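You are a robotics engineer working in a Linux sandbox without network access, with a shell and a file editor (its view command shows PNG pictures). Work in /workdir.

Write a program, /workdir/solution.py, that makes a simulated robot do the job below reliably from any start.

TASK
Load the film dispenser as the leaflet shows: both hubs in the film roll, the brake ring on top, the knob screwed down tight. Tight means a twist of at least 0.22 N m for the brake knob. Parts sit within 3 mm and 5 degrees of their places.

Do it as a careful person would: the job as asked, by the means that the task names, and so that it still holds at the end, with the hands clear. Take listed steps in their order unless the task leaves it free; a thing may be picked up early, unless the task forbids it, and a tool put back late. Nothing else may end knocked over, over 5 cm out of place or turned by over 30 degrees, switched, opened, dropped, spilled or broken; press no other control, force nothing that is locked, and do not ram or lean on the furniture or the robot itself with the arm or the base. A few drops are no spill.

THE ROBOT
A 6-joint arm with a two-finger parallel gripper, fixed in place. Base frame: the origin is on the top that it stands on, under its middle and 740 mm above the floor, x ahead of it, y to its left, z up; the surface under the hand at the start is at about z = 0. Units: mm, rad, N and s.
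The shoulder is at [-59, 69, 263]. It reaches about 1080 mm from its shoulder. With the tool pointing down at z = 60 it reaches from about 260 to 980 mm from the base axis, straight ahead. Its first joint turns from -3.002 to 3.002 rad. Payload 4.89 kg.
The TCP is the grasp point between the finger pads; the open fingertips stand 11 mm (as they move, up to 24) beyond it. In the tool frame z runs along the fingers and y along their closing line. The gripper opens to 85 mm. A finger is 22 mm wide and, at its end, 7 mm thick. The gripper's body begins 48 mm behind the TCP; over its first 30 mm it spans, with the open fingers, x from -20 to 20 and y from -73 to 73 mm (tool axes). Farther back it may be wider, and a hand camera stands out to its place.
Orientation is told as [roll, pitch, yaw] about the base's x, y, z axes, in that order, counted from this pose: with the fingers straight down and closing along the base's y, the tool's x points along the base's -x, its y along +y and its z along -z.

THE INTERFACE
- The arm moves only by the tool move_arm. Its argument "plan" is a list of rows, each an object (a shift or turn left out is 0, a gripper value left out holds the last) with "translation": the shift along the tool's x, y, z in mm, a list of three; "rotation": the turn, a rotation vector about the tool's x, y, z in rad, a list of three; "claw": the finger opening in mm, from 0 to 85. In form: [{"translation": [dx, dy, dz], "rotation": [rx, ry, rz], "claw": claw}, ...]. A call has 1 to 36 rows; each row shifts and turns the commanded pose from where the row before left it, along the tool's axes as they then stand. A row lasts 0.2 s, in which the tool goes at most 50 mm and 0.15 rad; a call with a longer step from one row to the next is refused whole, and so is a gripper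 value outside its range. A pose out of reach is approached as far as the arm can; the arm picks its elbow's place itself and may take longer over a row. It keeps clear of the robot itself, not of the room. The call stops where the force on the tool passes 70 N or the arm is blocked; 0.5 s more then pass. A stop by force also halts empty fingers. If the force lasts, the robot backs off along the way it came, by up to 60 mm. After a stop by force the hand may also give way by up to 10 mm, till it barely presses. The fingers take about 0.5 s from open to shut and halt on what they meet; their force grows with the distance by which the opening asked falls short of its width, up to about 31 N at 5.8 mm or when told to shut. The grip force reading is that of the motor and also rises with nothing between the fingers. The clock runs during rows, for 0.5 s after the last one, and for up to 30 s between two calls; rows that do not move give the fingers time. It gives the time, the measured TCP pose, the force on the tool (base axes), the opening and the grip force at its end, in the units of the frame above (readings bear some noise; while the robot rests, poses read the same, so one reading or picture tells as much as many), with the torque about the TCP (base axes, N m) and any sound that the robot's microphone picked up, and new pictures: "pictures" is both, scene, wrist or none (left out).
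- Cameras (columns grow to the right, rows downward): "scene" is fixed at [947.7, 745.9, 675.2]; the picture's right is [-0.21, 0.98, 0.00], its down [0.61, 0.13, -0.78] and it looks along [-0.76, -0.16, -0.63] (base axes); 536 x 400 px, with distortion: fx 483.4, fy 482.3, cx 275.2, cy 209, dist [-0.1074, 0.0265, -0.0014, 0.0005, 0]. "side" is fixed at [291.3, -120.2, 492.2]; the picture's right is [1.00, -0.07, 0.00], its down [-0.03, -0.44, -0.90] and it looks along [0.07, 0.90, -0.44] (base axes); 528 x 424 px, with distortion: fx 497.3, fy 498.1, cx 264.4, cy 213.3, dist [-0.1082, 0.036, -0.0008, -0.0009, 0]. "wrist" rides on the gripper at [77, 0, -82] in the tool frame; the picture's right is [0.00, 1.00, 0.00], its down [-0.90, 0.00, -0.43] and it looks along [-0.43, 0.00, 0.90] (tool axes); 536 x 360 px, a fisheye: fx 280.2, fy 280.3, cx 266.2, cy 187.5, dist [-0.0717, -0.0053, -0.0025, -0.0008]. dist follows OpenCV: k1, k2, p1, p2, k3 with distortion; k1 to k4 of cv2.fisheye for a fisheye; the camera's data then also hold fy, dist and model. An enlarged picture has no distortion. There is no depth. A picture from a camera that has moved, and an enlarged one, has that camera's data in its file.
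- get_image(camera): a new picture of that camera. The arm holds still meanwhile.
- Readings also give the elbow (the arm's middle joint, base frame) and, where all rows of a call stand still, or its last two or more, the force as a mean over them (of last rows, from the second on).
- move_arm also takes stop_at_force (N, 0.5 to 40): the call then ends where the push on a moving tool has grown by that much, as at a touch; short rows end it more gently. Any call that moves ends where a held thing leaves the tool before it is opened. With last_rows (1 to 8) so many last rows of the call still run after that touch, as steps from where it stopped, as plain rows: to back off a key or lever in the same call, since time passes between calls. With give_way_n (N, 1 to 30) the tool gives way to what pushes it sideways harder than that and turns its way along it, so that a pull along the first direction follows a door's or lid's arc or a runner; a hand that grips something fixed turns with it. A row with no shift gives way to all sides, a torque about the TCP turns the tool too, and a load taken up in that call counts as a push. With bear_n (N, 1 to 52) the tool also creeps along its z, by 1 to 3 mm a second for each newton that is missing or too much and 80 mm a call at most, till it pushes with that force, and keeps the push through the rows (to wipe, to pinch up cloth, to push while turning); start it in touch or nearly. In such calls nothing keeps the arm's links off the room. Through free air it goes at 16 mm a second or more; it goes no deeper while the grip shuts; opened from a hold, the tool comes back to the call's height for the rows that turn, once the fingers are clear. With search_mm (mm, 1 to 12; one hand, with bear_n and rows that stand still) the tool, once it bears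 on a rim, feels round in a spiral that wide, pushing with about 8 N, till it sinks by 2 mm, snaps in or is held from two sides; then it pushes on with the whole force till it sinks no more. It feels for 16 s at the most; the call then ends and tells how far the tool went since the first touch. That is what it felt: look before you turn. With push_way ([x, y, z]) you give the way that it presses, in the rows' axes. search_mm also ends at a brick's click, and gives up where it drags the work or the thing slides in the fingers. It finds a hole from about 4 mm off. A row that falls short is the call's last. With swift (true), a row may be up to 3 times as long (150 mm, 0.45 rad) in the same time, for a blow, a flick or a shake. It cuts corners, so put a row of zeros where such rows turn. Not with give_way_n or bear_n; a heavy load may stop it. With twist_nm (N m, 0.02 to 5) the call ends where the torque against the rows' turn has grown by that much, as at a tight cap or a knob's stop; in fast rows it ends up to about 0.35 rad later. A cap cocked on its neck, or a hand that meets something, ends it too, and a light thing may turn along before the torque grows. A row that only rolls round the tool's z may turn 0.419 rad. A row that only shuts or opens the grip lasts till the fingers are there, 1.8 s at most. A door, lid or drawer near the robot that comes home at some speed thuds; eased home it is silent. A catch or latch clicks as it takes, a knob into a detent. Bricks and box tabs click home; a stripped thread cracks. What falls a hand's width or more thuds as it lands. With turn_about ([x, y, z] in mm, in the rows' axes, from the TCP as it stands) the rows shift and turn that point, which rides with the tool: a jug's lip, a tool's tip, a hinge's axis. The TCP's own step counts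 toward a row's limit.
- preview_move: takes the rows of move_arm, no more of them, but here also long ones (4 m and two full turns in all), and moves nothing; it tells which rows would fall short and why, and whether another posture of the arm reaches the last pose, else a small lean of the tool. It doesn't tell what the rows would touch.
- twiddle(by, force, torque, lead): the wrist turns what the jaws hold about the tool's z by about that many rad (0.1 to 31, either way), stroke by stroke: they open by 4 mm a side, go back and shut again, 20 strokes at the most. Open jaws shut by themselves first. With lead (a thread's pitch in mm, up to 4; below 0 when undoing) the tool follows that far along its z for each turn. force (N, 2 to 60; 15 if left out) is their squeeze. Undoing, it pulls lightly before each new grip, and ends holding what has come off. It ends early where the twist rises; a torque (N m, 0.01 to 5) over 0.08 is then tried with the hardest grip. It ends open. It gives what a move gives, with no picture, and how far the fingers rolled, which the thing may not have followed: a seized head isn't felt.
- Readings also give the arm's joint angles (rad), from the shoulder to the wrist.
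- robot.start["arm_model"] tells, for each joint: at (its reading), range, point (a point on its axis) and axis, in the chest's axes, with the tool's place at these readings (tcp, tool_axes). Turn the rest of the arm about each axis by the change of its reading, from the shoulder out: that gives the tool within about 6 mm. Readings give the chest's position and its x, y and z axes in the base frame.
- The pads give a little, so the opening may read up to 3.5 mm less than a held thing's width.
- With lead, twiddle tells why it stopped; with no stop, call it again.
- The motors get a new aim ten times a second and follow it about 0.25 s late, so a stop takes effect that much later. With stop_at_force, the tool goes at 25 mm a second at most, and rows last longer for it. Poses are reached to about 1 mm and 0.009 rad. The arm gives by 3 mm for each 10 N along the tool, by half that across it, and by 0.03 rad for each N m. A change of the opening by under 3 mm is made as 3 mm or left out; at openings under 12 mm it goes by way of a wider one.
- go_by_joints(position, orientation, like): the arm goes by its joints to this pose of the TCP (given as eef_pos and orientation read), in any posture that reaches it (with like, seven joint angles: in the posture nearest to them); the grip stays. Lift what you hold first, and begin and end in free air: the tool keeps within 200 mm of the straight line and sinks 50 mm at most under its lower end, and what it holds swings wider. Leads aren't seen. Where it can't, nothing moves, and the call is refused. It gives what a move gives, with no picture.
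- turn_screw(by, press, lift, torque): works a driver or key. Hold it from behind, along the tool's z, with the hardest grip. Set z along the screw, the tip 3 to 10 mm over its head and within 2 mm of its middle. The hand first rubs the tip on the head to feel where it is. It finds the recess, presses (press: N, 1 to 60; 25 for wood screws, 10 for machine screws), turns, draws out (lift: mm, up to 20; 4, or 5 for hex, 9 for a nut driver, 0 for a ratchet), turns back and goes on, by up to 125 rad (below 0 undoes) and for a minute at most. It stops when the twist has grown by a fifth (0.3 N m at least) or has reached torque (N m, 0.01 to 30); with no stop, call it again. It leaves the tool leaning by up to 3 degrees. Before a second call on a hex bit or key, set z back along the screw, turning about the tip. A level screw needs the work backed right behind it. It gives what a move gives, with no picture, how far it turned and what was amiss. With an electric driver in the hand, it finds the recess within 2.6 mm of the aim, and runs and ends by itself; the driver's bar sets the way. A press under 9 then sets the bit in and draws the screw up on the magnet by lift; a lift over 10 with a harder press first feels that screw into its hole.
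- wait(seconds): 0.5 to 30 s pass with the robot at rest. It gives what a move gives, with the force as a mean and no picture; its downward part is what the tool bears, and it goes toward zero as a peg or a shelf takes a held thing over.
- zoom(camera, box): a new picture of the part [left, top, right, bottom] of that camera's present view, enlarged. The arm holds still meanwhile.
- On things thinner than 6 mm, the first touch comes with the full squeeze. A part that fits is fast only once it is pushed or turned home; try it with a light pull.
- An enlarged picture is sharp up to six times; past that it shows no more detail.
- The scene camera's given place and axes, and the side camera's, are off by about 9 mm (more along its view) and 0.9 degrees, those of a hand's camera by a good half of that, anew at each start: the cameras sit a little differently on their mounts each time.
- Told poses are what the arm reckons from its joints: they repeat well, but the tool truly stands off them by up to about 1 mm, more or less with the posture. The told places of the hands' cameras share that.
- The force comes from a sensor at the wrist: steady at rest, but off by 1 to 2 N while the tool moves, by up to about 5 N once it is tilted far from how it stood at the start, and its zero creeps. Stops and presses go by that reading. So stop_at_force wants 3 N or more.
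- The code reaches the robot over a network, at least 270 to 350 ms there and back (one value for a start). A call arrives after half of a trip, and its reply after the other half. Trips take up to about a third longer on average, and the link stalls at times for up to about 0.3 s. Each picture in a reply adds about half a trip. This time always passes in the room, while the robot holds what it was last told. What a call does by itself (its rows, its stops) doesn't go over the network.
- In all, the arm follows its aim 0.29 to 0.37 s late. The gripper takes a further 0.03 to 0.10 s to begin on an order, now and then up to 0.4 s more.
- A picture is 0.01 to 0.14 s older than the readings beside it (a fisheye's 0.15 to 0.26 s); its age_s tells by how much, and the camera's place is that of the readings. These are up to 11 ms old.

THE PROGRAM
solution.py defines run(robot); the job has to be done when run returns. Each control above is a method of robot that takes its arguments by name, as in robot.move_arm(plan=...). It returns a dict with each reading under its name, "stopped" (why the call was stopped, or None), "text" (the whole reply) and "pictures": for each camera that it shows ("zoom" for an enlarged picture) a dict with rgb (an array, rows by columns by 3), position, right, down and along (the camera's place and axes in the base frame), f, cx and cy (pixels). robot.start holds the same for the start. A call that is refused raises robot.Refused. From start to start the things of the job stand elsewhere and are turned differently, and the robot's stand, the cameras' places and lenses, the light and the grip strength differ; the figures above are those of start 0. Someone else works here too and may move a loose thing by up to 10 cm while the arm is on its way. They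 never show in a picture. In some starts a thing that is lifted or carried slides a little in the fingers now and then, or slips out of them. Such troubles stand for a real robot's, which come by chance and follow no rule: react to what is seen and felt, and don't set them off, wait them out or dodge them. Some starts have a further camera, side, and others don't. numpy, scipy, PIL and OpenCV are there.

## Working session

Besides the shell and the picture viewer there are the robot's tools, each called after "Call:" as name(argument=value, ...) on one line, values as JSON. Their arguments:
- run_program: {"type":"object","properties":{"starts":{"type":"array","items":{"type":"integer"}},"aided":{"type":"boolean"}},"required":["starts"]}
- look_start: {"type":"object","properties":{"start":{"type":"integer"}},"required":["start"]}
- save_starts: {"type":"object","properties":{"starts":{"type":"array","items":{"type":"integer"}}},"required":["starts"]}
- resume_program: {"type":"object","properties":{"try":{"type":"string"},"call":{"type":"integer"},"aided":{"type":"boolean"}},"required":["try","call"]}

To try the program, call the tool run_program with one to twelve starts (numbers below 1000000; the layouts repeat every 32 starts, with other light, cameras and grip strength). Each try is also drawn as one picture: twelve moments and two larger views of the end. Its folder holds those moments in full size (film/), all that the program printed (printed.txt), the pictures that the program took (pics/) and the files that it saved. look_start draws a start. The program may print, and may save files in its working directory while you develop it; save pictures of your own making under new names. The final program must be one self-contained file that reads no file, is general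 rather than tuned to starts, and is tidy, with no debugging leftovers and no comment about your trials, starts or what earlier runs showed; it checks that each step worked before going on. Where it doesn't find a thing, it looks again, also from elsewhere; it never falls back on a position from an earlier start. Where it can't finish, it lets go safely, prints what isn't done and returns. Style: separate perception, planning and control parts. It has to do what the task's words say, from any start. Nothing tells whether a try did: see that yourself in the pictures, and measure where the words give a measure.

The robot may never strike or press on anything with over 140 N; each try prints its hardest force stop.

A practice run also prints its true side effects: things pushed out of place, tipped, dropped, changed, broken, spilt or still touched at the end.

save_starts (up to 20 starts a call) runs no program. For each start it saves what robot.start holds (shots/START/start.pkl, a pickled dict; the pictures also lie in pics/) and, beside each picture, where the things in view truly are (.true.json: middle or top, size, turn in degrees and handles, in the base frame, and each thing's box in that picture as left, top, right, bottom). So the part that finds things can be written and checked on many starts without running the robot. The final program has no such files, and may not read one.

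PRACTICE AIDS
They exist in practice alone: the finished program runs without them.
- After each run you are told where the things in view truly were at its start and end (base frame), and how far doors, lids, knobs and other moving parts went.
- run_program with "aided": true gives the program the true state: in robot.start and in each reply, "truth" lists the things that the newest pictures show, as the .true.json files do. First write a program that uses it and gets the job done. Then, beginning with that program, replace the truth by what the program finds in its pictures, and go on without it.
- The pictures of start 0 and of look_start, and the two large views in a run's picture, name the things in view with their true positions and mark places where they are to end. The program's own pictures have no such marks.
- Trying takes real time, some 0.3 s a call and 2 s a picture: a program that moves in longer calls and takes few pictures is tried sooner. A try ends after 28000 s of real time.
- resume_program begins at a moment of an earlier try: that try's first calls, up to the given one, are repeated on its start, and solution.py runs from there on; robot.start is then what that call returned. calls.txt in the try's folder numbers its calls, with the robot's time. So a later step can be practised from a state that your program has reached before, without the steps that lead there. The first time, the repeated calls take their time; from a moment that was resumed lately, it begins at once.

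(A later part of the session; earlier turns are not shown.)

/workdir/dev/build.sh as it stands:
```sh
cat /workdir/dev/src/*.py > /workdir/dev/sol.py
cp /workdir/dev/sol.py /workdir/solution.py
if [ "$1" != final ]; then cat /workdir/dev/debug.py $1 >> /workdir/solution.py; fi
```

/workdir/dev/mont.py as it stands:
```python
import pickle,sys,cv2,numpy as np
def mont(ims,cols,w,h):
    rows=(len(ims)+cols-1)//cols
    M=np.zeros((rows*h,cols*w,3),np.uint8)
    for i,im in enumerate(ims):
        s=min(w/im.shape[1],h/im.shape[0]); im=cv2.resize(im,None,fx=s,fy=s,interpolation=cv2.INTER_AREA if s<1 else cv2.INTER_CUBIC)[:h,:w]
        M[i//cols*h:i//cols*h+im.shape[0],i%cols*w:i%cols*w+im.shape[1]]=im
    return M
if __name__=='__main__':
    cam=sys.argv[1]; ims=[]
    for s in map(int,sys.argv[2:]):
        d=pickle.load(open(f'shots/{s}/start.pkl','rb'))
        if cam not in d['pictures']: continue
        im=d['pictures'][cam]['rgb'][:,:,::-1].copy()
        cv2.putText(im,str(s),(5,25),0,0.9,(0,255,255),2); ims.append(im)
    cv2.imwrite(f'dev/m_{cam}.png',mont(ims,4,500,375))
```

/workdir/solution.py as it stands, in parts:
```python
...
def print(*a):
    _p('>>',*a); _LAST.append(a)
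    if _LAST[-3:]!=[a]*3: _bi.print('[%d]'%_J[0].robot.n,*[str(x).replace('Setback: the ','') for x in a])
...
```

Call:
run_program(starts=[20396,20429,20462,20495,20528,20561,20594,20627,20660,20693,20726,20759])

```text
start 20396: the program ran to its end; ended at 486 s after 199 calls; force stops 0; side effects: none; picture: runs/030_start20396/film.png
truly, at the start (base frame, mm): film dispenser middle [285.0, -439.0, 80.0], turned 82.0 degrees; black hub middle [294.0, -667.0, 16.0], turned -101.0 degrees; stretch film roll middle [250.0, -796.0, 50.0], turned -113.0 degrees; orange hub middle [191.0, -567.0, 17.0], turned 110.0 degrees; brake ring middle [291.0, -327.0, 5.0], turned -174.0 degrees; brake knob middle [308.0, -148.0, 13.0], turned 82.0 degrees; leaflet middle [553.0, -418.0, 133.0], turned -89.0 degrees
truly, at the end (base frame, mm): film dispenser middle [286.0, -438.0, 80.0], turned 82.0 degrees; black hub middle [314.0, -442.0, 30.0], turned 139.0 degrees; stretch film roll middle [314.0, -442.0, 74.0], turned -103.0 degrees; orange hub middle [314.0, -442.0, 119.0], turned 123.0 degrees; brake ring middle [314.0, -442.0, 141.0], turned -164.0 degrees; brake knob middle [314.0, -442.0, 158.0], turned -179.0 degrees; leaflet middle [553.0, -418.0, 133.0], turned -89.0 degrees
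[199] The dispenser is loaded and its knob is tight.
[199] END t 484.4

start 20429: the program ran to its end; ended at 460 s after 188 calls; force stops 0; side effects: none; picture: runs/030_start20429/film.png
truly, at the start (base frame, mm): film dispenser middle [487.0, 711.0, 80.0], turned 176.0 degrees; black hub middle [279.0, 653.0, 16.0], turned -60.0 degrees; stretch film roll middle [368.0, 822.0, 50.0], turned -119.0 degrees; orange hub middle [616.0, 782.0, 17.0], turned 31.0 degrees; brake ring middle [147.0, 537.0, 5.0], turned -150.0 degrees; brake knob middle [213.0, 505.0, 13.0], turned 8.0 degrees
truly, at the end (base frame, mm): film dispenser middle [486.0, 711.0, 80.0], turned 176.0 degrees; black hub middle [488.0, 739.0, 30.0], turned 157.0 degrees; stretch film roll middle [488.0, 739.0, 74.0], turned 170.0 degrees; orange hub middle [488.0, 739.0, 119.0], turned 35.0 degrees; brake ring middle [488.0, 739.0, 141.0], turned -87.0 degrees; brake knob middle [488.0, 739.0, 158.0], turned 6.0 degrees; leaflet middle [198.0, 945.0, 133.0], turned 42.0 degrees
[188] The dispenser is loaded and its knob is tight.
[188] END t 458.6

start 20462: the program ran to its end; ended at 543 s after 232 calls; force stops 0; side effects: none; picture: runs/030_start20462/film.png
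truly, at the start (base frame, mm): film dispenser middle [877.0, 328.0, 80.0], turned -65.0 degrees; black hub middle [641.0, 125.0, 16.0], turned -27.0 degrees; stretch film roll middle [1029.0, 155.0, 50.0], turned 22.0 degrees; orange hub middle [842.0, 184.0, 17.0], turned 120.0 degrees; brake ring middle [755.0, 171.0, 5.0], turned -47.0 degrees; brake knob middle [458.0, 304.0, 13.0], turned 153.0 degrees; leaflet middle [769.0, 581.0, 133.0], turned 0.0 degrees
truly, at the end (base frame, mm): film dispenser middle [874.0, 327.0, 80.0], turned -65.0 degrees; black hub middle [850.0, 315.0, 30.0], turned -37.0 degrees; stretch film roll middle [850.0, 315.0, 74.0], turned 41.0 degrees; orange hub middle [850.0, 315.0, 119.0], turned -44.0 degrees; brake ring middle [850.0, 315.0, 141.0], turned -77.0 degrees; brake knob middle [850.0, 315.0, 158.0], turned -167.0 degrees; leaflet middle [769.0, 581.0, 133.0], turned 0.0 degrees
[180] brake knob left the fingers.
[232] The dispenser is loaded and its knob is tight.
[232] END t 542.1

start 20495: the program ran to its end; ended at 461 s after 195 calls; force stops 0; side effects: none; picture: runs/030_start20495/film.png
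truly, at the start (base frame, mm): film dispenser middle [470.0, -239.0, 80.0], turned -3.0 degrees; black hub middle [397.0, -67.0, 16.0], turned 35.0 degrees; stretch film roll middle [593.0, -365.0, 50.0], turned -114.0 degrees; orange hub middle [693.0, -301.0, 17.0], turned -130.0 degrees; brake ring middle [578.0, -68.0, 5.0], turned 157.0 degrees; brake knob middle [251.0, -233.0, 13.0], turned 97.0 degrees
truly, at the end (base frame, mm): film dispenser middle [469.0, -240.0, 80.0], turned -4.0 degrees; black hub middle [467.0, -267.0, 30.0], turned 27.0 degrees; stretch film roll middle [467.0, -267.0, 74.0], turned -128.0 degrees; orange hub middle [467.0, -267.0, 119.0], turned -158.0 degrees; brake ring middle [468.0, -268.0, 141.0], turned 129.0 degrees; brake knob middle [468.0, -267.0, 158.0], turned 104.0 degrees; leaflet middle [773.0, 5.0, 133.0], turned -42.0 degrees
[195] The dispenser is loaded and its knob is tight.
[195] END t 459.4

start 20528: the program ran to its end; ended at 663 s after 302 calls; force stops 0; side effects: none; picture: runs/030_start20528/film.png
truly, at the start (base frame, mm): film dispenser middle [821.0, 256.0, 80.0], turned 164.0 degrees; black hub middle [602.0, 278.0, 16.0], turned 134.0 degrees; stretch film roll middle [1046.0, 193.0, 50.0], turned -109.0 degrees; orange hub middle [672.0, 92.0, 17.0], turned -23.0 degrees; brake ring middle [584.0, 142.0, 5.0], turned 93.0 degrees; brake knob middle [472.0, 329.0, 13.0], turned -119.0 degrees
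truly, at the end (base frame, mm): film dispenser middle [820.0, 257.0, 80.0], turned 165.0 degrees; black hub middle [828.0, 284.0, 30.0], turned 44.0 degrees; stretch film roll middle [828.0, 284.0, 74.0], turned -66.0 degrees; orange hub middle [828.0, 284.0, 119.0], turned -39.0 degrees; brake ring middle [828.0, 284.0, 141.0], turned 72.0 degrees; brake knob middle [827.0, 284.0, 158.0], turned 67.0 degrees; leaflet middle [840.0, 515.0, 133.0], turned -14.0 degrees
[83] film roll was not where it had been seen.
[97] film roll left the fingers.
[118] film roll left the fingers.
[302] The dispenser is loaded and its knob is tight.
[302] END t 662.1

start 20561: the program ran to its end; ended at 534 s after 237 calls; force stops 0; side effects: none; picture: runs/030_start20561/film.png
truly, at the start (base frame, mm): film dispenser middle [485.0, -231.0, 80.0], turned 33.0 degrees; black hub middle [420.0, -98.0, 16.0], turned 34.0 degrees; stretch film roll middle [653.0, -364.0, 50.0], turned 56.0 degrees; orange hub middle [687.0, -169.0, 17.0], turned 121.0 degrees; brake ring middle [547.0, -56.0, 5.0], turned 2.0 degrees; brake knob middle [312.0, 124.0, 13.0], turned 63.0 degrees
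truly, at the end (base frame, mm): film dispenser middle [485.0, -232.0, 80.0], turned 33.0 degrees; black hub middle [500.0, -255.0, 30.0], turned -53.0 degrees; stretch film roll middle [500.0, -255.0, 74.0], turned -51.0 degrees; orange hub middle [500.0, -255.0, 119.0], turned 101.0 degrees; brake ring middle [500.0, -255.0, 141.0], turned -19.0 degrees; brake knob middle [500.0, -255.0, 158.0], turned 98.0 degrees; leaflet middle [647.0, 119.0, 133.0], turned -38.0 degrees
[237] The dispenser is loaded and its knob is tight.
[237] END t 533.0

start 20594: the program ran to its end; ended at 518 s after 213 calls; force stops 0; side effects: none; picture: runs/030_start20594/film.png
truly, at the start (base frame, mm): film dispenser middle [344.0, 826.0, 80.0], turned 41.0 degrees; black hub middle [336.0, 516.0, 16.0], turned -34.0 degrees; stretch film roll middle [445.0, 596.0, 50.0], turned -28.0 degrees; orange hub middle [471.0, 749.0, 17.0], turned 180.0 degrees; brake ring middle [131.0, 585.0, 5.0], turned -58.0 degrees; brake knob middle [283.0, 715.0, 13.0], turned -45.0 degrees; silver dip bottle middle [-335.0, 144.0, 52.0], turned 161.0 degrees; lemon oil bottle middle [-284.0, 93.0, 52.0], turned 150.0 degrees
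truly, at the end (base frame, mm): film dispenser middle [344.0, 824.0, 80.0], turned 40.0 degrees; black hub middle [362.0, 803.0, 30.0], turned -41.0 degrees; stretch film roll middle [362.0, 803.0, 74.0], turned 162.0 degrees; orange hub middle [362.0, 803.0, 119.0], turned 89.0 degrees; brake ring middle [362.0, 803.0, 141.0], turned -121.0 degrees; brake knob middle [362.0, 803.0, 158.0], turned 112.0 degrees; leaflet middle [89.0, 852.0, 133.0], turned 45.0 degrees
[213] The dispenser is loaded and its knob is tight.
[213] END t 516.8

start 20627: the program ran to its end; ended at 531 s after 235 calls; force stops 0; side effects: none; picture: runs/030_start20627/film.png
truly, at the start (base frame, mm): film dispenser middle [615.0, 28.0, 80.0], turned -99.0 degrees; black hub middle [415.0, -129.0, 16.0], turned 128.0 degrees; stretch film roll middle [607.0, -104.0, 50.0], turned 162.0 degrees; orange hub middle [845.0, 6.0, 17.0], turned 140.0 degrees; brake ring middle [330.0, -254.0, 5.0], turned -46.0 degrees; brake knob middle [299.0, -174.0, 13.0], turned 165.0 degrees; leaflet middle [302.0, 216.0, 133.0], turned 3.0 degrees
truly, at the end (base frame, mm): film dispenser middle [612.0, 29.0, 80.0], turned -99.0 degrees; black hub middle [584.0, 33.0, 30.0], turned -102.0 degrees; stretch film roll middle [584.0, 33.0, 74.0], turned 69.0 degrees; orange hub middle [585.0, 33.0, 119.0], turned 59.0 degrees; brake ring middle [584.0, 33.0, 141.0], turned 30.0 degrees; brake knob middle [585.0, 33.0, 158.0], turned 65.0 degrees; leaflet middle [302.0, 216.0, 133.0], turned 3.0 degrees
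[80] black hub was not where it had been seen.
[235] The dispenser is loaded and its knob is tight.
[235] END t 529.7

start 20660: the program ran to its end; ended at 583 s after 242 calls; force stops 0; side effects: none; picture: runs/030_start20660/film.png
truly, at the start (base frame, mm): film dispenser middle [628.0, -157.0, 80.0], turned 64.0 degrees; black hub middle [434.0, -117.0, 16.0], turned -123.0 degrees; stretch film roll middle [594.0, -385.0, 50.0], turned 124.0 degrees; orange hub middle [431.0, -245.0, 17.0], turned -1.0 degrees; brake ring middle [391.0, 39.0, 5.0], turned -176.0 degrees; brake knob middle [304.0, 108.0, 13.0], turned -51.0 degrees
truly, at the end (base frame, mm): film dispenser middle [628.0, -157.0, 80.0], turned 64.0 degrees; black hub middle [653.0, -170.0, 30.0], turned 31.0 degrees; stretch film roll middle [653.0, -170.0, 74.0], turned 144.0 degrees; orange hub middle [653.0, -170.0, 119.0], turned -99.0 degrees; brake ring middle [653.0, -169.0, 141.0], turned 173.0 degrees; brake knob middle [653.0, -169.0, 158.0], turned 152.0 degrees; leaflet middle [658.0, 103.0, 133.0], turned -43.0 degrees
[61] black hub met the tip of the spindle.
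[129] orange hub was not where it had been seen.
[242] The dispenser is loaded and its knob is tight.
[242] END t 581.9

start 20693: the program ran to its end; ended at 473 s after 188 calls; force stops 0; side effects: none; picture: runs/030_start20693/film.png
truly, at the start (base frame, mm): film dispenser middle [702.0, 31.0, 80.0], turned 81.0 degrees; black hub middle [641.0, 258.0, 16.0], turned 99.0 degrees; stretch film roll middle [776.0, 368.0, 50.0], turned 125.0 degrees; orange hub middle [880.0, 200.0, 17.0], turned 98.0 degrees; brake ring middle [798.0, 181.0, 5.0], turned 100.0 degrees; brake knob middle [528.0, 219.0, 13.0], turned -170.0 degrees
truly, at the end (base frame, mm): film dispenser middle [702.0, 30.0, 80.0], turned 81.0 degrees; black hub middle [730.0, 26.0, 30.0], turned -128.0 degrees; stretch film roll middle [730.0, 25.0, 74.0], turned 98.0 degrees; orange hub middle [730.0, 26.0, 119.0], turned -82.0 degrees; brake ring middle [730.0, 26.0, 141.0], turned 132.0 degrees; brake knob middle [729.0, 26.0, 158.0], turned -177.0 degrees
[188] The dispenser is loaded and its knob is tight.
[188] END t 471.3

start 20726: the program ran to its end; ended at 484 s after 187 calls; force stops 0; side effects: none; picture: runs/030_start20726/film.png
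truly, at the start (base frame, mm): film dispenser middle [309.0, 728.0, 80.0], turned 136.0 degrees; black hub middle [231.0, 553.0, 16.0], turned 110.0 degrees; stretch film roll middle [556.0, 773.0, 50.0], turned -1.0 degrees; orange hub middle [435.0, 847.0, 17.0], turned -99.0 degrees; brake ring middle [359.0, 610.0, 5.0], turned 72.0 degrees; brake knob middle [456.0, 678.0, 13.0], turned 78.0 degrees
truly, at the end (base frame, mm): film dispenser middle [309.0, 729.0, 80.0], turned 137.0 degrees; black hub middle [328.0, 749.0, 30.0], turned 146.0 degrees; stretch film roll middle [328.0, 750.0, 74.0], turned -1.0 degrees; orange hub middle [328.0, 749.0, 119.0], turned -177.0 degrees; brake ring middle [328.0, 749.0, 141.0], turned 51.0 degrees; brake knob middle [328.0, 749.0, 158.0], turned -71.0 degrees; leaflet middle [216.0, 934.0, 133.0], turned 41.0 degrees
[187] The dispenser is loaded and its knob is tight.
[187] END t 482.0

start 20759: the program ran to its end; ended at 496 s after 202 calls; force stops 0; side effects: none; picture: runs/030_start20759/film.png
truly, at the start (base frame, mm): film dispenser middle [70.0, 562.0, 80.0], turned -114.0 degrees; black hub middle [201.0, 396.0, 16.0], turned 177.0 degrees; stretch film roll middle [135.0, 688.0, 50.0], turned 69.0 degrees; orange hub middle [346.0, 534.0, 17.0], turned 131.0 degrees; brake ring middle [209.0, 519.0, 5.0], turned -144.0 degrees; brake knob middle [-119.0, 287.0, 13.0], turned -82.0 degrees
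truly, at the end (base frame, mm): film dispenser middle [68.0, 561.0, 80.0], turned -112.0 degrees; black hub middle [42.0, 571.0, 30.0], turned 100.0 degrees; stretch film roll middle [42.0, 571.0, 74.0], turned 31.0 degrees; orange hub middle [42.0, 571.0, 119.0], turned 143.0 degrees; brake ring middle [42.0, 572.0, 141.0], turned -127.0 degrees; brake knob middle [42.0, 572.0, 158.0], turned 110.0 degrees; leaflet middle [-69.0, 742.0, 133.0], turned 45.0 degrees
[202] The dispenser is loaded and its knob is tight.
[202] END t 494.6
```

```bash
cd /workdir && grep -n -B16 -A26 "met the tip" runs/030_start20660/debug.txt | cut -c1-170; grep calibrate runs/030_start20660/debug.txt
```

```text
42- confirm black hub log 16 m 0.99 [ 434.3 -116.5 -0.5] t0.0 moved [ 0.5 1. -1.1] 0.1s
43-#47 move 1 t65 [ 399.4 -146.6 76.3] F [0.6, 0.1, -0.5] Tz 0.12 w 60.2 g 0.0
44-#48 move 12 t69 [ 428.7 -121.2 34.7] F [0.6, 0.0, -0.6] Tz 0.14 w 60.2 g 0.0
45- confirm black hub log 17 m 0.92 [ 434.5 -116.8 -0.1] t0.0 moved [ 0.1 -0.2 0.3] 0.1s
46-#50 move 11 t73 [ 428.6 -121.2 34.7] F [0.7, 0.0, -0.2] Tz 0.17 w 36.8 g 41.4
47-#51 move 3 t74 [ 428.7 -121.1 70.3] F [1.0, -0.4, -1.4] Tz 0.17 w 36.8 g 40.8
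48-THREAD black hub
49-#53 move 20 t80 [ 652.5 -232.4 217.8] F [0.6, -0.6, -0.2] Tz 0.08 w 36.8 g 40.9
50- confirm film dispenser log 18 m 0.89 [ 652.2 -170.4 0.2] t0.2 moved [-0.5 -0.7 0.2] 0.2s
51-#55 move 3 t82 [ 651.4 -178.3 217.5] F [1.0, -1.1, -0.9] Tz 0.13 w 36.8 g 40.7
52- in_hand black hub log 19 m 0.80 [ 651.5 -170.2 182.6] t0.3 slid [-0.5 0.5 0.6] y 0.1 [-0.2 -0.2 0.2] 0.4s
53-#57 move 3 t85 [ 651.4 -178.4 204.2] F [1.3, -1.3, 0.1] Tz 0.18 w 36.8 g 42.0
54-#58 move 3 t86 [ 652.8 -179.1 199.2] F [1.6, -1.1, 0.2] Tz 0.19 w 36.8 g 41.2
55-#59 move 8 t88 [ 652.8 -178.2 194.5] F [0.8, 0.3, 0.5] Tz 0.13 w 36.8 g 40.9 stopped in row 5 FORCE
56-#60 move 6 t90 [ 652.2 -178. 193.7] F [1.2, -0.2, 0.3] Tz 0.15 w 36.8 g 41.0 stopped in row 5 FORCE
57-#61 move 2 t92 [ 652.4 -179.3 217.8] F [1.3, -1.0, -0.9] Tz 0.16 w 36.8 g 41.2
58:>> Setback: the black hub met the tip of the spindle.
59-#62 move 1 t93 [ 652.4 -179.2 217.7] F [1.3, -1.3, -0.8] Tz 0.16 w 36.8 g 41.3
60-THREAD black hub
61-#64 move 36 t102 [ 713.7 -154.3 217.9] F [-0.6, 0.5, 1.4] Tz 0.03 w 36.8 g 41.2
62-#65 move 2 t103 [ 713.8 -154.3 218. ] F [-0.7, 0.3, 0.8] Tz 0.02 w 36.8 g 40.8
63- confirm film dispenser log 20 m 0.95 [ 651.6 -170. -0.5] t0.2 moved [-0.5 0.4 -0.5] 0.2s
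64-#67 move 3 t105 [ 659.8 -167.6 217.5] F [-0.2, -0.3, 1.5] Tz -0.05 w 36.8 g 41.1
65- in_hand black hub log 21 m 0.81 [ 651.8 -169.8 182.6] t0.5 slid [0. 0.3 0. ] y 0.4 [ 0.1 0.2 -0.1] 0.1s
66-#69 move 3 t108 [ 659.5 -167.8 204.4] F [-0.1, 0.2, 1.3] Tz 0.01 w 36.8 g 41.3
67-#70 move 3 t109 [ 659.2 -167.7 198.2] F [0.1, 0.2, 2.0] Tz -0.01 w 36.8 g 41.0
68-#71 move 8 t112 [ 659.2 -167.5 184.6] F [0.2, 0.1, 1.6] Tz -0.01 w 36.8 g 41.1
69-#72 move 7 t114 [ 659.7 -167.6 150.1] F [0.1, 0.1, 1.5] Tz -0.01 w 36.8 g 41.2
70-#73 move 7 t117 [ 659.3 -166.7 114.9] F [0.6, -0.6, 1.9] Tz 0.06 w 36.8 g 40.6
71-#74 move 8 t120 [ 659.5 -167.6 79.6] F [0.1, 0.3, 1.8] Tz 0.02 w 36.8 g 41.1
72-#75 move 5 t122 [ 659.1 -167.3 55.1] F [0.0, 0.4, 1.4] Tz 0.05 w 36.8 g 40.8
73-#76 move 6 t124 [ 660. -167.8 49.4] F [0.0, 0.7, 2.2] Tz 0.05 w 36.8 g 40.9 stopped in row 6 FORCE
74-let_go foot 0.5
75-#77 move 1 t125 [ 660. -167.8 49.3] F [-0.1, 0.4, 1.9] Tz 0.03 w 54.7 g 0.0
76-#78 move 8 t128 [ 660. -167.8 205.3] F [0.0, 0.1, 1.3] Tz -0.02 w 54.7 g 0.1
77-INSPECT_SPINDLE black hub
78-#79 move 1 t130 [ 659.9 -167.8 205.1] F [0.1, 0.0, 0.9] Tz -0.03 w 85.1 g 0.0
79-#81 move 7 t133 [ 715.2 -133.2 231.5] F [-0.4, -0.1, 0.4] Tz -0.02 w 85.1 g 0.0
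80- confirm film dispenser log 22 m 0.82 [ 652.2 -169.9 -0.3] t0.1 moved [ 0.5 0. -0.3] 0.2s
81- on_spindle black hub log 23 m 0.99 [ 652.6 -170.7 14. ] t0.4 off [ 0.4 -0.7 -0. ] 0.3s
82-PICK_UP film roll
83-pick lean 0.00 roll 2.4 w 56 op 78.0 release None
84-#85 move 2 t136 [ 715.2 -133.2 231.4] F [-0.4, -0.1, 0.4] Tz -0.03 w 78.4 g 0.0
 calibrate [ 4.5 6.1 -7.1] [ 0.6 -0.5 1.2] [ 652.7 -169.7 0. ]
```

```bash
cd /workdir && grep -v '^#' runs/030_start20561/debug.txt | cut -c1-130 | awk '/PICK_UP black/{exit} {print}' | tail -50
```

```text
leaflet 0.79 [592. 38.] -37.99999999999999
leaflet 0.97 [580. 32.] -36.000000000000014
LOCATE film dispenser
spots wrist 0 [[490.0, -250.0, 16.0]]
 examine film dispenser log 0 m 0.94 [ 502.2 -255.8 -5.1] t0.3  0.3s
 confirm film dispenser log 1 m 0.83 [ 498. -254.8 -3.3] t0.5 moved [-4.2 1. -3.3] 0.1s
 confirm film dispenser log 2 m 0.97 [ 498.6 -255.4 -3.3] t0.5 moved [ 0.7 -0.5 -3.3] 0.1s
 confirm film dispenser log 3 m 0.83 [ 503.2 -257.6 -6.6] t0.4 moved [ 4.5 -2.2 -6.6] 0.1s
 confirm film dispenser log 4 m 0.91 [ 500.5 -254.6 -4.3] t0.3 moved [-2.6 2.9 -4.3] 0.1s
 calibrate [ 0.8 3.4 -3.8] [ 7.5 1.4 -6.5] [ 499.7 -255. 0. ]
leaflet 0.97 [586. 44.] -37.99999999999999
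spots wrist 1 [[430.0, -106.0, 16.0], [994.0, -538.0, 16.0], [-284.0, 32.0, 16.0]]
 examine black hub log 5 m 1.00 [418.8 -98.7 0.5] t0.0  0.2s
spots wrist 2 [[136.0, 98.0, 100.0], [664.0, 32.0, 100.0], [442.0, -106.0, 100.0]]
 examine film roll log 6 m 0.21 None  0.6s
 examine film roll log 7 m 0.27 None  0.9s
 examine film roll log 8 m 0.41 None  1.0s
spots wrist 3 [[694.0, -172.0, 16.0]]
 examine orange hub log 9 m 0.91 [ 686. -169.6 -0. ] t0.0  0.2s
spots wrist 4 [[544.0, -58.0, 16.0]]
 examine brake ring log 10 m 1.00 [545.9 -56.4 -0.1] t0.0  0.2s
spots wrist 5 [[310.0, 122.0, 16.0]]
 examine brake knob log 11 m 0.82 [310.5 123.9 -0.1] t0.0  0.3s
LOCATE film roll
spots wrist 6 [[664.0, 32.0, 100.0], [136.0, 98.0, 100.0], [442.0, -106.0, 100.0]]
 examine film roll log 12 m 0.27 None  1.2s
 examine film roll log 13 m 0.37 None  0.8s
 examine film roll log 14 m 0.40 None  1.2s
spots wrist 7 [[646.0, -364.0, 50.0], [400.0, -154.0, 100.0], [172.0, -160.0, 100.0]]
 examine film roll log 15 m 0.58 None  1.3s
 examine film roll log 16 m 0.60 None  2.1s
 examine film roll log 17 m 0.35 None  1.2s
 examine film roll log 18 m 0.30 None  0.8s
spots scene 8 [[682.0, -412.0, 50.0], [628.0, -316.0, 50.0], [382.0, -4.0, 100.0]]
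spots wrist 9 [[640.0, -376.0, 50.0], [238.0, -256.0, 100.0], [244.0, -130.0, 100.0]]
 examine film roll log 19 m 0.76 [ 652.8 -363.5 -0.4] t0.0  1.5s
```

```bash
cd /workdir && python dev/vl.py 30.20561:15,16,19; grep -h "confirm film roll\|in_hand film\|on_spindle film" runs/030_*/debug.txt | awk '{print $1,$7}' | sort | awk '{a[$1]=a[$1]" "$2} END{for(k in a)print k,a[k]}'
```

```text
on_spindle  0.16 0.20 0.87 0.87 0.88 0.88 0.88 0.89 0.89 0.89 0.89 0.90 0.90 0.91
in_hand  0.69 0.83 0.83 0.84 0.84 0.84 0.84 0.86 0.88 0.89 0.90 0.90
confirm  0.04 0.74 0.82 0.85 0.85 0.86 0.86 0.86 0.87 0.87 0.87 0.87 0.89 0.89 0.89 0.89 0.89 0.89 0.90 0.90 0.90 0.90 0.91 0.91 0.92 0.92 0.92 0.92 0.92 0.93 0.93 0.93 0.93 0.93 0.93 0.94 0.94 0.95 0.95 0.95 0.95 0.96 0.96 0.96
```

View /workdir/dev/a.png

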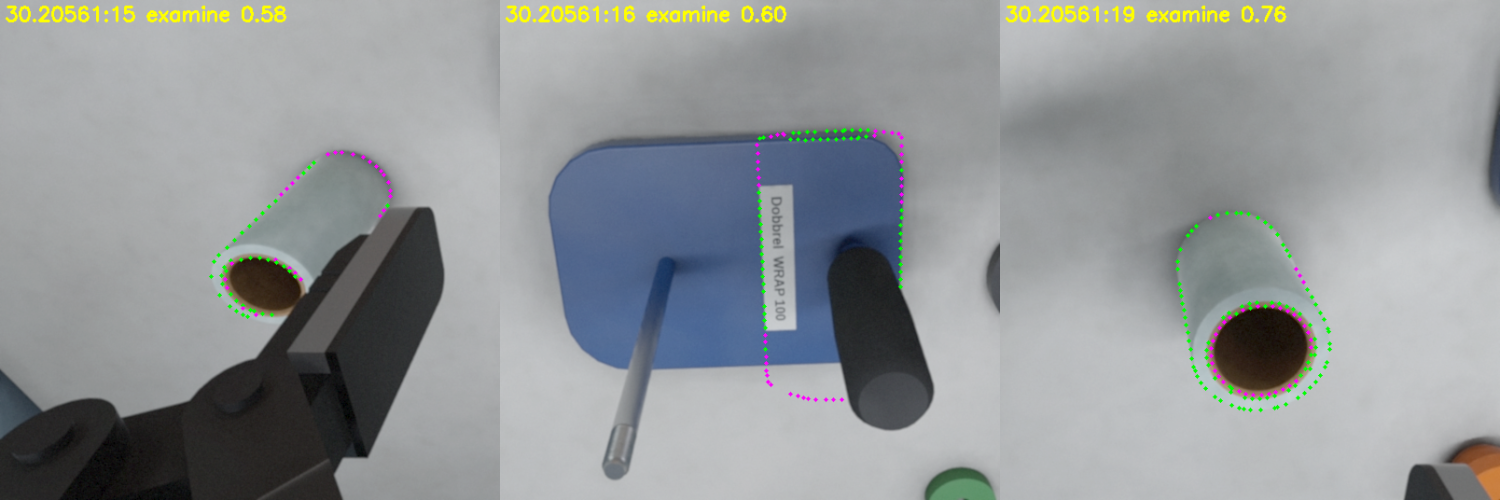

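```bash
cd /workdir && bash dev/build.sh final && python - <<'E'
import ast,re,collections
s=open('solution.py').read(); t=ast.parse(s)
defs=set()
for n in ast.walk(t):
    if isinstance(n,(ast.FunctionDef,ast.ClassDef)): defs.add(n.name)
    if isinstance(n,ast.Name) and isinstance(n.ctx,ast.Store): defs.add(n.id)
    if isinstance(n,ast.Attribute) and isinstance(n.ctx,ast.Store): defs.add(n.attr)
    if isinstance(n,ast.alias): defs.add(n.asname or n.name)
    if isinstance(n,ast.arg): defs.add(n.arg)
used={n.id for n in ast.walk(t) if isinstance(n,ast.Name) and isinstance(n.ctx,ast.Load)}|{n.attr for n in ast.walk(t) if isinstance(n,ast.Attribute) and isinstance(n.ctx,ast.Load)}
print('unused',sorted(defs-used))
for f in ast.walk(t):
    if isinstance(f,ast.FunctionDef):
        st={n.id for n in ast.walk(f) if isinstance(n,ast.Name) and isinstance(n.ctx,ast.Store)}|{a.arg for a in f.args.args}
        ld={n.id for n in ast.walk(f) if isinstance(n,ast.Name) and isinstance(n.ctx,ast.Load)}
        if st-ld-{'_','self'}: print(f.name,st-ld)
print(len(s.split('\n')),max(map(len,s.split('\n'))),[l for l in s.split('\n') if re.search(r'open\(|pickle|truth|print\(|\s$',l)])
E
grep -n -B3 -A1 '^# ====' solution.py | grep -c . ; sed -n 174,184p solution.py; sed -n 350,358p solution.py
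```

```text
unused ['_', '__init__', '__lt__', '__post_init__', 'run']
1763 120 ['                print(f"Setback: {trouble}.")', '        print("Not done: " + ", ".join(left) + "." if left else "The dispenser is loaded and its knob is tight.")']
47
def loop(points):
    """The edges of the closed line through the points."""
    points = np.asarray(points, float)
    return np.stack([points, np.roll(points, -1, axis=0)], axis=1)


# ======================================================================================
# Models: each thing's frame has its origin under its axis, the right way up
# ======================================================================================

SPINDLE_TOP = 161.0
               Block((-54, -20, -121), (-30, 20, -84)),
               Block((37, -6, -130), (66, 6, -111)), Block((65, -12, -116), (99, 12, -84))])
    return Hand(fingers + body, [Convex(block.corners()) for block in fingers + body[:5]],
                np.vstack([block.skin(25) for block in body]), np.vstack([block.corners() for block in fingers]))

# ======================================================================================
# Perception
# ======================================================================================
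```

```bash
cd /workdir && python - <<'E'
import glob
fs=sorted(glob.glob('dev/src/*.py'))
for f in fs:
    s=open(f).read().strip('\n')+'\n'
    open(f,'w').write(s+('\n\n' if f!=fs[-1] else ''))
E
bash dev/build.sh final; python - <<'E'
import re
s=open('/workdir/solution.py').read()
print(len(re.findall(r'\n{4,}',s)), re.findall(r'[^\n]\n\n(?:def |class |# ====|@)[^\n]*',s))
E
python -c "import sys; sys.path.insert(0,'/workdir'); import solution; print('ok')"; md5sum solution.py
```

```text
0 ['n\n\n# ======================================================================================']
ok
bb3f0d8a26484fd9af7625a3964edde0  solution.py
```

Call:
run_program(starts=[20792,20825,20858,20891,20924,20957,20990,21023,31046,31082,31130,31151])

```text
start 20792: the program ran to its end; ended at 501 s after 210 calls; force stops 0; side effects: none; picture: runs/031_start20792/film.png
truly, at the start (base frame, mm): film dispenser middle [795.0, 276.0, 80.0], turned 5.0 degrees; black hub middle [647.0, 316.0, 16.0], turned 168.0 degrees; stretch film roll middle [1019.0, 91.0, 50.0], turned -177.0 degrees; orange hub middle [629.0, 186.0, 17.0], turned 39.0 degrees; brake ring middle [792.0, 133.0, 5.0], turned -9.0 degrees; brake knob middle [527.0, 244.0, 13.0], turned 45.0 degrees
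truly, at the end (base frame, mm): film dispenser middle [784.0, 341.0, 80.0], turned 5.0 degrees; black hub middle [787.0, 314.0, 30.0], turned 117.0 degrees; stretch film roll middle [786.0, 314.0, 74.0], turned -157.0 degrees; orange hub middle [787.0, 314.0, 119.0], turned -113.0 degrees; brake ring middle [787.0, 314.0, 141.0], turned -4.0 degrees; brake knob middle [786.0, 314.0, 158.0], turned -112.0 degrees; leaflet middle [796.0, 555.0, 133.0], turned 3.0 degrees
Setback: the film dispenser was not where it had been seen.
The dispenser is loaded and its knob is tight.

start 20825: the program ran to its end; ended at 663 s after 300 calls; force stops 0; side effects: none; picture: runs/031_start20825/film.png
truly, at the start (base frame, mm): film dispenser middle [65.0, 509.0, 80.0], turned -142.0 degrees; black hub middle [340.0, 429.0, 16.0], turned -150.0 degrees; stretch film roll middle [80.0, 799.0, 50.0], turned -58.0 degrees; orange hub middle [220.0, 597.0, 17.0], turned 91.0 degrees; brake ring middle [217.0, 457.0, 5.0], turned 20.0 degrees; brake knob middle [275.0, 271.0, 13.0], turned -12.0 degrees; leaflet middle [-147.0, 454.0, 133.0], turned 90.0 degrees
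truly, at the end (base frame, mm): film dispenser middle [65.0, 510.0, 80.0], turned -142.0 degrees; black hub middle [47.0, 532.0, 30.0], turned -165.0 degrees; stretch film roll middle [48.0, 532.0, 74.0], turned -20.0 degrees; orange hub middle [48.0, 531.0, 119.0], turned 106.0 degrees; brake ring middle [47.0, 531.0, 141.0], turned 40.0 degrees; brake knob middle [48.0, 531.0, 158.0], turned -138.0 degrees; leaflet middle [-147.0, 454.0, 133.0], turned 90.0 degrees
Setback: the black hub left the fingers.
Setback: the black hub left the fingers.
Setback: the orange hub left the fingers.
The dispenser is loaded and its knob is tight.

start 20858: the program ran to its end; ended at 595 s after 243 calls; force stops 0; side effects: none; picture: runs/031_start20858/film.png
truly, at the start (base frame, mm): film dispenser middle [512.0, 573.0, 80.0], turned 48.0 degrees; black hub middle [345.0, 772.0, 16.0], turned 109.0 degrees; stretch film roll middle [573.0, 729.0, 50.0], turned -132.0 degrees; orange hub middle [423.0, 893.0, 17.0], turned -148.0 degrees; brake ring middle [76.0, 482.0, 5.0], turned -142.0 degrees; brake knob middle [262.0, 740.0, 13.0], turned -42.0 degrees
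truly, at the end (base frame, mm): film dispenser middle [512.0, 572.0, 80.0], turned 47.0 degrees; black hub middle [532.0, 553.0, 30.0], turned 38.0 degrees; stretch film roll middle [532.0, 553.0, 74.0], turned -169.0 degrees; orange hub middle [533.0, 553.0, 119.0], turned 60.0 degrees; brake ring middle [532.0, 553.0, 141.0], turned 173.0 degrees; brake knob middle [532.0, 553.0, 158.0], turned -93.0 degrees
Setback: the brake ring left the fingers.
Setback: the brake ring left the fingers.
The dispenser is loaded and its knob is tight.

start 20891: the program ran to its end; ended at 494 s after 208 calls; force stops 0; side effects: none; picture: runs/031_start20891/film.png
truly, at the start (base frame, mm): film dispenser middle [242.0, 745.0, 80.0], turned -165.0 degrees; black hub middle [166.0, 467.0, 16.0], turned 158.0 degrees; stretch film roll middle [317.0, 581.0, 50.0], turned -132.0 degrees; orange hub middle [259.0, 413.0, 17.0], turned -157.0 degrees; brake ring middle [10.0, 506.0, 5.0], turned -22.0 degrees; brake knob middle [169.0, 601.0, 13.0], turned -59.0 degrees; leaflet middle [-118.0, 699.0, 133.0], turned 46.0 degrees
truly, at the end (base frame, mm): film dispenser middle [241.0, 746.0, 80.0], turned -165.0 degrees; black hub middle [235.0, 772.0, 30.0], turned 45.0 degrees; stretch film roll middle [235.0, 772.0, 74.0], turned -165.0 degrees; orange hub middle [235.0, 772.0, 119.0], turned -154.0 degrees; brake ring middle [235.0, 772.0, 141.0], turned -56.0 degrees; brake knob middle [234.0, 772.0, 158.0], turned 138.0 degrees; leaflet middle [-118.0, 699.0, 133.0], turned 46.0 degrees
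The dispenser is loaded and its knob is tight.

start 20924: the program ran to its end; ended at 1716 s after 1084 calls; force stops 0; side effects: film knob is still touched; picture: runs/031_start20924/film.png
truly, at the start (base frame, mm): film dispenser middle [291.0, 777.0, 80.0], turned 20.0 degrees; black hub middle [398.0, 598.0, 16.0], turned 140.0 degrees; stretch film roll middle [485.0, 765.0, 50.0], turned -61.0 degrees; orange hub middle [602.0, 825.0, 17.0], turned -76.0 degrees; brake ring middle [273.0, 515.0, 5.0], turned 144.0 degrees; brake knob middle [382.0, 511.0, 13.0], turned 136.0 degrees; leaflet middle [62.0, 846.0, 133.0], turned 46.0 degrees
truly, at the end (base frame, mm): film dispenser middle [299.0, 584.0, 90.0], turned -74.0 degrees; black hub middle [266.0, 574.0, 45.0], turned 45.0 degrees; stretch film roll middle [273.0, 576.0, 88.0], turned 45.0 degrees; orange hub middle [279.0, 578.0, 133.0], turned 157.0 degrees; brake ring middle [283.0, 580.0, 154.0], turned -16.0 degrees; brake knob middle [286.0, 580.0, 179.0], turned 75.0 degrees; leaflet middle [62.0, 846.0, 133.0], turned 46.0 degrees
Setback: the orange hub left the fingers.
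Setback: the fingers could not get round the orange hub.
Setback: the orange hub left the fingers.
Setback: the fingers could not get round the orange hub.
Setback: the brake ring left the fingers.
Setback: the brake knob met the tip of the spindle.
Setback: the brake knob met the tip of the spindle.
Setback: the brake knob needs a new grip for turning.
Setback: the brake knob has turned in the fingers.
Setback: the brake knob needs a new grip for turning.
Setback: the film dispenser was not where it had been seen.
Setback: the brake knob has turned in the fingers.
Setback: the brake knob met the tip of the spindle.
Setback: the brake knob needs a new grip for turning.
Setback: the brake knob has turned in the fingers.
Setback: the brake knob needs a new grip for turning.
Setback: the brake knob has turned in the fingers.
Setback: the brake knob needs a new grip for turning.
Setback: the film dispenser was not where it had been seen.
Setback: the film dispenser is nowhere to be seen.
Setback: the brake knob met the tip of the spindle.
Setback: the brake knob met the tip of the spindle.
Setback: the brake knob met the tip of the spindle.
Setback: the brake knob met the tip of the spindle.
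Setback: the brake knob needs a new grip for turning.
Setback: the film dispenser was not where it had been seen.
Setback: the film dispenser was not where it had been seen.
Setback: the brake knob met the tip of the spindle.
Setback: the brake knob met the tip of the spindle.
Setback: the brake knob met the tip of the spindle.
Setback: the brake knob met the tip of the spindle.
Setback: the brake knob met the tip of the spindle.
Setback: the brake knob left the fingers.
Setback: the film dispenser was not where it had been seen.
Setback: the film dispenser was not where it had been seen.
Setback: the brake knob left the fingers.
Setback: the arm did not get to its pose.
Setback: the arm did not get to its pose.
Setback: the arm did not get to its pose.
Setback: the arm did not get to its pose.
Setback: the brake knob left the fingers.
Not done: brake knob.

start 20957: the program ran to its end; ended at 474 s after 196 calls; force stops 0; side effects: none; picture: runs/031_start20957/film.png
truly, at the start (base frame, mm): film dispenser middle [656.0, -401.0, 80.0], turned -47.0 degrees; black hub middle [569.0, -205.0, 16.0], turned -120.0 degrees; stretch film roll middle [948.0, -516.0, 50.0], turned -96.0 degrees; orange hub middle [802.0, -548.0, 17.0], turned 57.0 degrees; brake ring middle [701.0, -225.0, 5.0], turned -24.0 degrees; brake knob middle [466.0, -302.0, 13.0], turned -83.0 degrees
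truly, at the end (base frame, mm): film dispenser middle [653.0, -401.0, 80.0], turned -48.0 degrees; black hub middle [633.0, -420.0, 30.0], turned -131.0 degrees; stretch film roll middle [633.0, -420.0, 74.0], turned 167.0 degrees; orange hub middle [633.0, -420.0, 119.0], turned -70.0 degrees; brake ring middle [632.0, -420.0, 141.0], turned -36.0 degrees; brake knob middle [633.0, -419.0, 158.0], turned -84.0 degrees; leaflet middle [886.0, -175.0, 133.0], turned -44.0 degrees
The dispenser is loaded and its knob is tight.

start 20990: the program ran to its end; ended at 614 s after 263 calls; force stops 0; side effects: none; picture: runs/031_start20990/film.png
truly, at the start (base frame, mm): film dispenser middle [178.0, -468.0, 80.0], turned -43.0 degrees; black hub middle [192.0, -269.0, 16.0], turned 120.0 degrees; stretch film roll middle [337.0, -642.0, 50.0], turned -20.0 degrees; orange hub middle [195.0, -760.0, 17.0], turned 68.0 degrees; brake ring middle [362.0, -364.0, 5.0], turned 6.0 degrees; brake knob middle [380.0, -482.0, 13.0], turned -11.0 degrees; leaflet middle [576.0, -483.0, 133.0], turned -91.0 degrees
truly, at the end (base frame, mm): film dispenser middle [177.0, -469.0, 80.0], turned -44.0 degrees; black hub middle [158.0, -489.0, 30.0], turned 61.0 degrees; stretch film roll middle [158.0, -489.0, 74.0], turned 139.0 degrees; orange hub middle [158.0, -489.0, 119.0], turned 146.0 degrees; brake ring middle [158.0, -489.0, 141.0], turned 29.0 degrees; brake knob middle [158.0, -489.0, 158.0], turned 29.0 degrees; leaflet middle [576.0, -483.0, 133.0], turned -91.0 degrees
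Setback: the film roll left the fingers.
Setback: the film roll left the fingers.
The dispenser is loaded and its knob is tight.

start 21023: the program ran to its end; ended at 512 s after 201 calls; force stops 0; side effects: none; picture: runs/031_start21023/film.png
truly, at the start (base frame, mm): film dispenser middle [584.0, -141.0, 80.0], turned -113.0 degrees; black hub middle [309.0, 9.0, 16.0], turned 153.0 degrees; stretch film roll middle [751.0, -277.0, 50.0], turned -129.0 degrees; orange hub middle [341.0, -158.0, 17.0], turned -160.0 degrees; brake ring middle [566.0, -326.0, 5.0], turned 65.0 degrees; brake knob middle [537.0, 35.0, 13.0], turned -93.0 degrees; leaflet middle [683.0, 125.0, 133.0], turned -46.0 degrees
truly, at the end (base frame, mm): film dispenser middle [580.0, -140.0, 80.0], turned -114.0 degrees; black hub middle [555.0, -128.0, 30.0], turned -101.0 degrees; stretch film roll middle [555.0, -128.0, 74.0], turned 52.0 degrees; orange hub middle [555.0, -128.0, 119.0], turned -141.0 degrees; brake ring middle [555.0, -129.0, 141.0], turned 74.0 degrees; brake knob middle [555.0, -129.0, 158.0], turned 87.0 degrees; leaflet middle [683.0, 125.0, 133.0], turned -46.0 degrees
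The dispenser is loaded and its knob is tight.

start 31046: the program ran to its end; ended at 549 s after 229 calls; force stops 0; side effects: none; picture: runs/031_start31046/film.png
truly, at the start (base frame, mm): film dispenser middle [211.0, -527.0, 80.0], turned 59.0 degrees; black hub middle [270.0, -325.0, 16.0], turned 149.0 degrees; stretch film roll middle [235.0, -799.0, 50.0], turned -34.0 degrees; orange hub middle [57.0, -698.0, 17.0], turned 42.0 degrees; brake ring middle [293.0, -236.0, 5.0], turned -107.0 degrees; brake knob middle [263.0, -148.0, 13.0], turned -105.0 degrees; leaflet middle [476.0, -482.0, 133.0], turned -96.0 degrees
truly, at the end (base frame, mm): film dispenser middle [212.0, -527.0, 80.0], turned 60.0 degrees; black hub middle [236.0, -540.0, 30.0], turned 124.0 degrees; stretch film roll middle [236.0, -540.0, 74.0], turned -97.0 degrees; orange hub middle [236.0, -540.0, 119.0], turned 59.0 degrees; brake ring middle [236.0, -540.0, 141.0], turned -119.0 degrees; brake knob middle [236.0, -540.0, 158.0], turned 111.0 degrees; leaflet middle [476.0, -482.0, 133.0], turned -96.0 degrees
Setback: the brake ring was not where it had been seen.
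The dispenser is loaded and its knob is tight.

start 31082: the program ran to its end; ended at 497 s after 204 calls; force stops 0; side effects: none; picture: runs/031_start31082/film.png
truly, at the start (base frame, mm): film dispenser middle [355.0, 808.0, 80.0], turned -109.0 degrees; black hub middle [460.0, 415.0, 16.0], turned 134.0 degrees; stretch film roll middle [558.0, 857.0, 50.0], turned 167.0 degrees; orange hub middle [592.0, 691.0, 17.0], turned -26.0 degrees; brake ring middle [319.0, 530.0, 5.0], turned -41.0 degrees; brake knob middle [295.0, 630.0, 13.0], turned -20.0 degrees
truly, at the end (base frame, mm): film dispenser middle [353.0, 808.0, 80.0], turned -109.0 degrees; black hub middle [326.0, 817.0, 30.0], turned 79.0 degrees; stretch film roll middle [327.0, 817.0, 74.0], turned -147.0 degrees; orange hub middle [327.0, 817.0, 119.0], turned -39.0 degrees; brake ring middle [327.0, 817.0, 141.0], turned -71.0 degrees; brake knob middle [327.0, 817.0, 158.0], turned 144.0 degrees; leaflet middle [180.0, 956.0, 133.0], turned 50.0 degrees
The dispenser is loaded and its knob is tight.

start 31130: the program ran to its end; ended at 624 s after 257 calls; force stops 0; side effects: none; picture: runs/031_start31130/film.png
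truly, at the start (base frame, mm): film dispenser middle [512.0, 573.0, 80.0], turned 48.0 degrees; black hub middle [346.0, 772.0, 16.0], turned 109.0 degrees; stretch film roll middle [573.0, 729.0, 50.0], turned -132.0 degrees; orange hub middle [423.0, 893.0, 17.0], turned -148.0 degrees; brake ring middle [76.0, 482.0, 5.0], turned -142.0 degrees; brake knob middle [263.0, 740.0, 13.0], turned -42.0 degrees; leaflet middle [83.0, 827.0, 133.0], turned 58.0 degrees
truly, at the end (base frame, mm): film dispenser middle [512.0, 572.0, 80.0], turned 47.0 degrees; black hub middle [532.0, 552.0, 30.0], turned 129.0 degrees; stretch film roll middle [532.0, 553.0, 74.0], turned -164.0 degrees; orange hub middle [532.0, 553.0, 119.0], turned 71.0 degrees; brake ring middle [532.0, 553.0, 141.0], turned 168.0 degrees; brake knob middle [533.0, 553.0, 158.0], turned 20.0 degrees
Setback: the black hub left the fingers.
Setback: the brake ring was not where it had been seen.
Setback: the brake knob left the fingers.
The dispenser is loaded and its knob is tight.

start 31151: the program ran to its end; ended at 586 s after 241 calls; force stops 0; side effects: none; picture: runs/031_start31151/film.png
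truly, at the start (base frame, mm): film dispenser middle [470.0, -239.0, 80.0], turned -3.0 degrees; black hub middle [397.0, -67.0, 16.0], turned 35.0 degrees; stretch film roll middle [593.0, -365.0, 50.0], turned -114.0 degrees; orange hub middle [693.0, -301.0, 17.0], turned -130.0 degrees; brake ring middle [578.0, -68.0, 5.0], turned 157.0 degrees; brake knob middle [251.0, -233.0, 13.0], turned 97.0 degrees; leaflet middle [773.0, 5.0, 133.0], turned -42.0 degrees
truly, at the end (base frame, mm): film dispenser middle [469.0, -240.0, 80.0], turned -5.0 degrees; black hub middle [466.0, -268.0, 30.0], turned 25.0 degrees; stretch film roll middle [466.0, -268.0, 74.0], turned 62.0 degrees; orange hub middle [467.0, -268.0, 119.0], turned -149.0 degrees; brake ring middle [467.0, -268.0, 141.0], turned 131.0 degrees; brake knob middle [466.0, -267.0, 158.0], turned 109.0 degrees; leaflet middle [773.0, 5.0, 133.0], turned -42.0 degrees
Setback: the film roll left the fingers.
The dispenser is loaded and its knob is tight.
```

```bash
cd /workdir; ls runs/031_start20924 runs/031_start20924/pics | head -20; ls runs/031_start20924/pics | wc -l; head -c 1500 runs/031_start20924/calls.txt; wc runs/031_start20924/calls.txt
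```

```text
runs/031_start20924:
calls.txt
film
film.png
pics
printed.txt
solution.py

runs/031_start20924/pics:
000_scene.json
000_scene.png
000_side.json
000_side.png
000_wrist.json
000_wrist.png
001_scene.json
001_scene.png
002_side.json
002_side.png
003_wrist.json
766
1 0.2 s get_image
2 1.3 s get_image
3 2.4 s get_image
4 3.0 s zoom
5 3.9 s preview_move
6 6.9 s move_arm
7 7.3 s zoom
8 8.0 s preview_move
9 11.1 s move_arm
10 11.5 s zoom
11 12.2 s preview_move
12 16.1 s move_arm
13 16.4 s zoom
14 17.1 s preview_move
15 20.7 s move_arm
16 21.1 s zoom
17 21.8 s preview_move
18 24.9 s move_arm
19 25.3 s get_image
20 26.6 s get_image
21 27.2 s zoom
22 28.4 s zoom
23 29.6 s get_image
24 30.3 s zoom
25 31.6 s zoom
26 32.8 s zoom
27 34.2 s get_image
28 34.8 s get_image
29 35.4 s zoom
30 36.1 s get_image
31 36.8 s get_image
32 37.4 s zoom
33 38.5 s zoom
34 39.9 s preview_move
35 42.9 s move_arm
36 43.3 s get_image
37 43.8 s zoom
38 44.6 s get_image
39 45.2 s zoom
40 46.8 s zoom
41 48.1 s zoom
42 49.9 s preview_move
43 51.2 s move_arm
44 51.8 s get_image
45 52.4 s zoom
46 53.9 s zoom
47 56.0 s zoom
48 57.2 s zoom
49 58.2 s get_image
50 58.8 s zoom
51 59.6 s get_image
52 60.2 s zoom
53 61.7 s preview_move
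54 64.3 s move_arm
55 64.7 s preview_move
56 67.4 s move_arm
57 67.8 s get_image
58 74.2 s move_arm
59 74.6 s zoom
60 76.1 s move_arm
61 79.3 s move_arm
62 79.7 s zoom
63 83.2 s move_arm
64 84.8 s move_arm
65 85.2 s preview_move
66 88.9 s move_arm
67 89.2 s zoom
68 91.1 s move_arm
69 91.5 s zoom
70 93.6 s move_arm
71 95.2 s move_arm
72 97.6 s move_arm
73 99.5 s move_arm
74 101.9 s move_arm
75 104.3 s move_arm
76 106.9 s move_arm
77 108.9 s move_arm
78 111.1 s move_arm
79 112.5 s move_arm
80 115.1 s move_arm
81 116.5 s move_arm
82 116.9 s preview_mov 1084  4336 22796 runs/031_start20924/calls.txt
```

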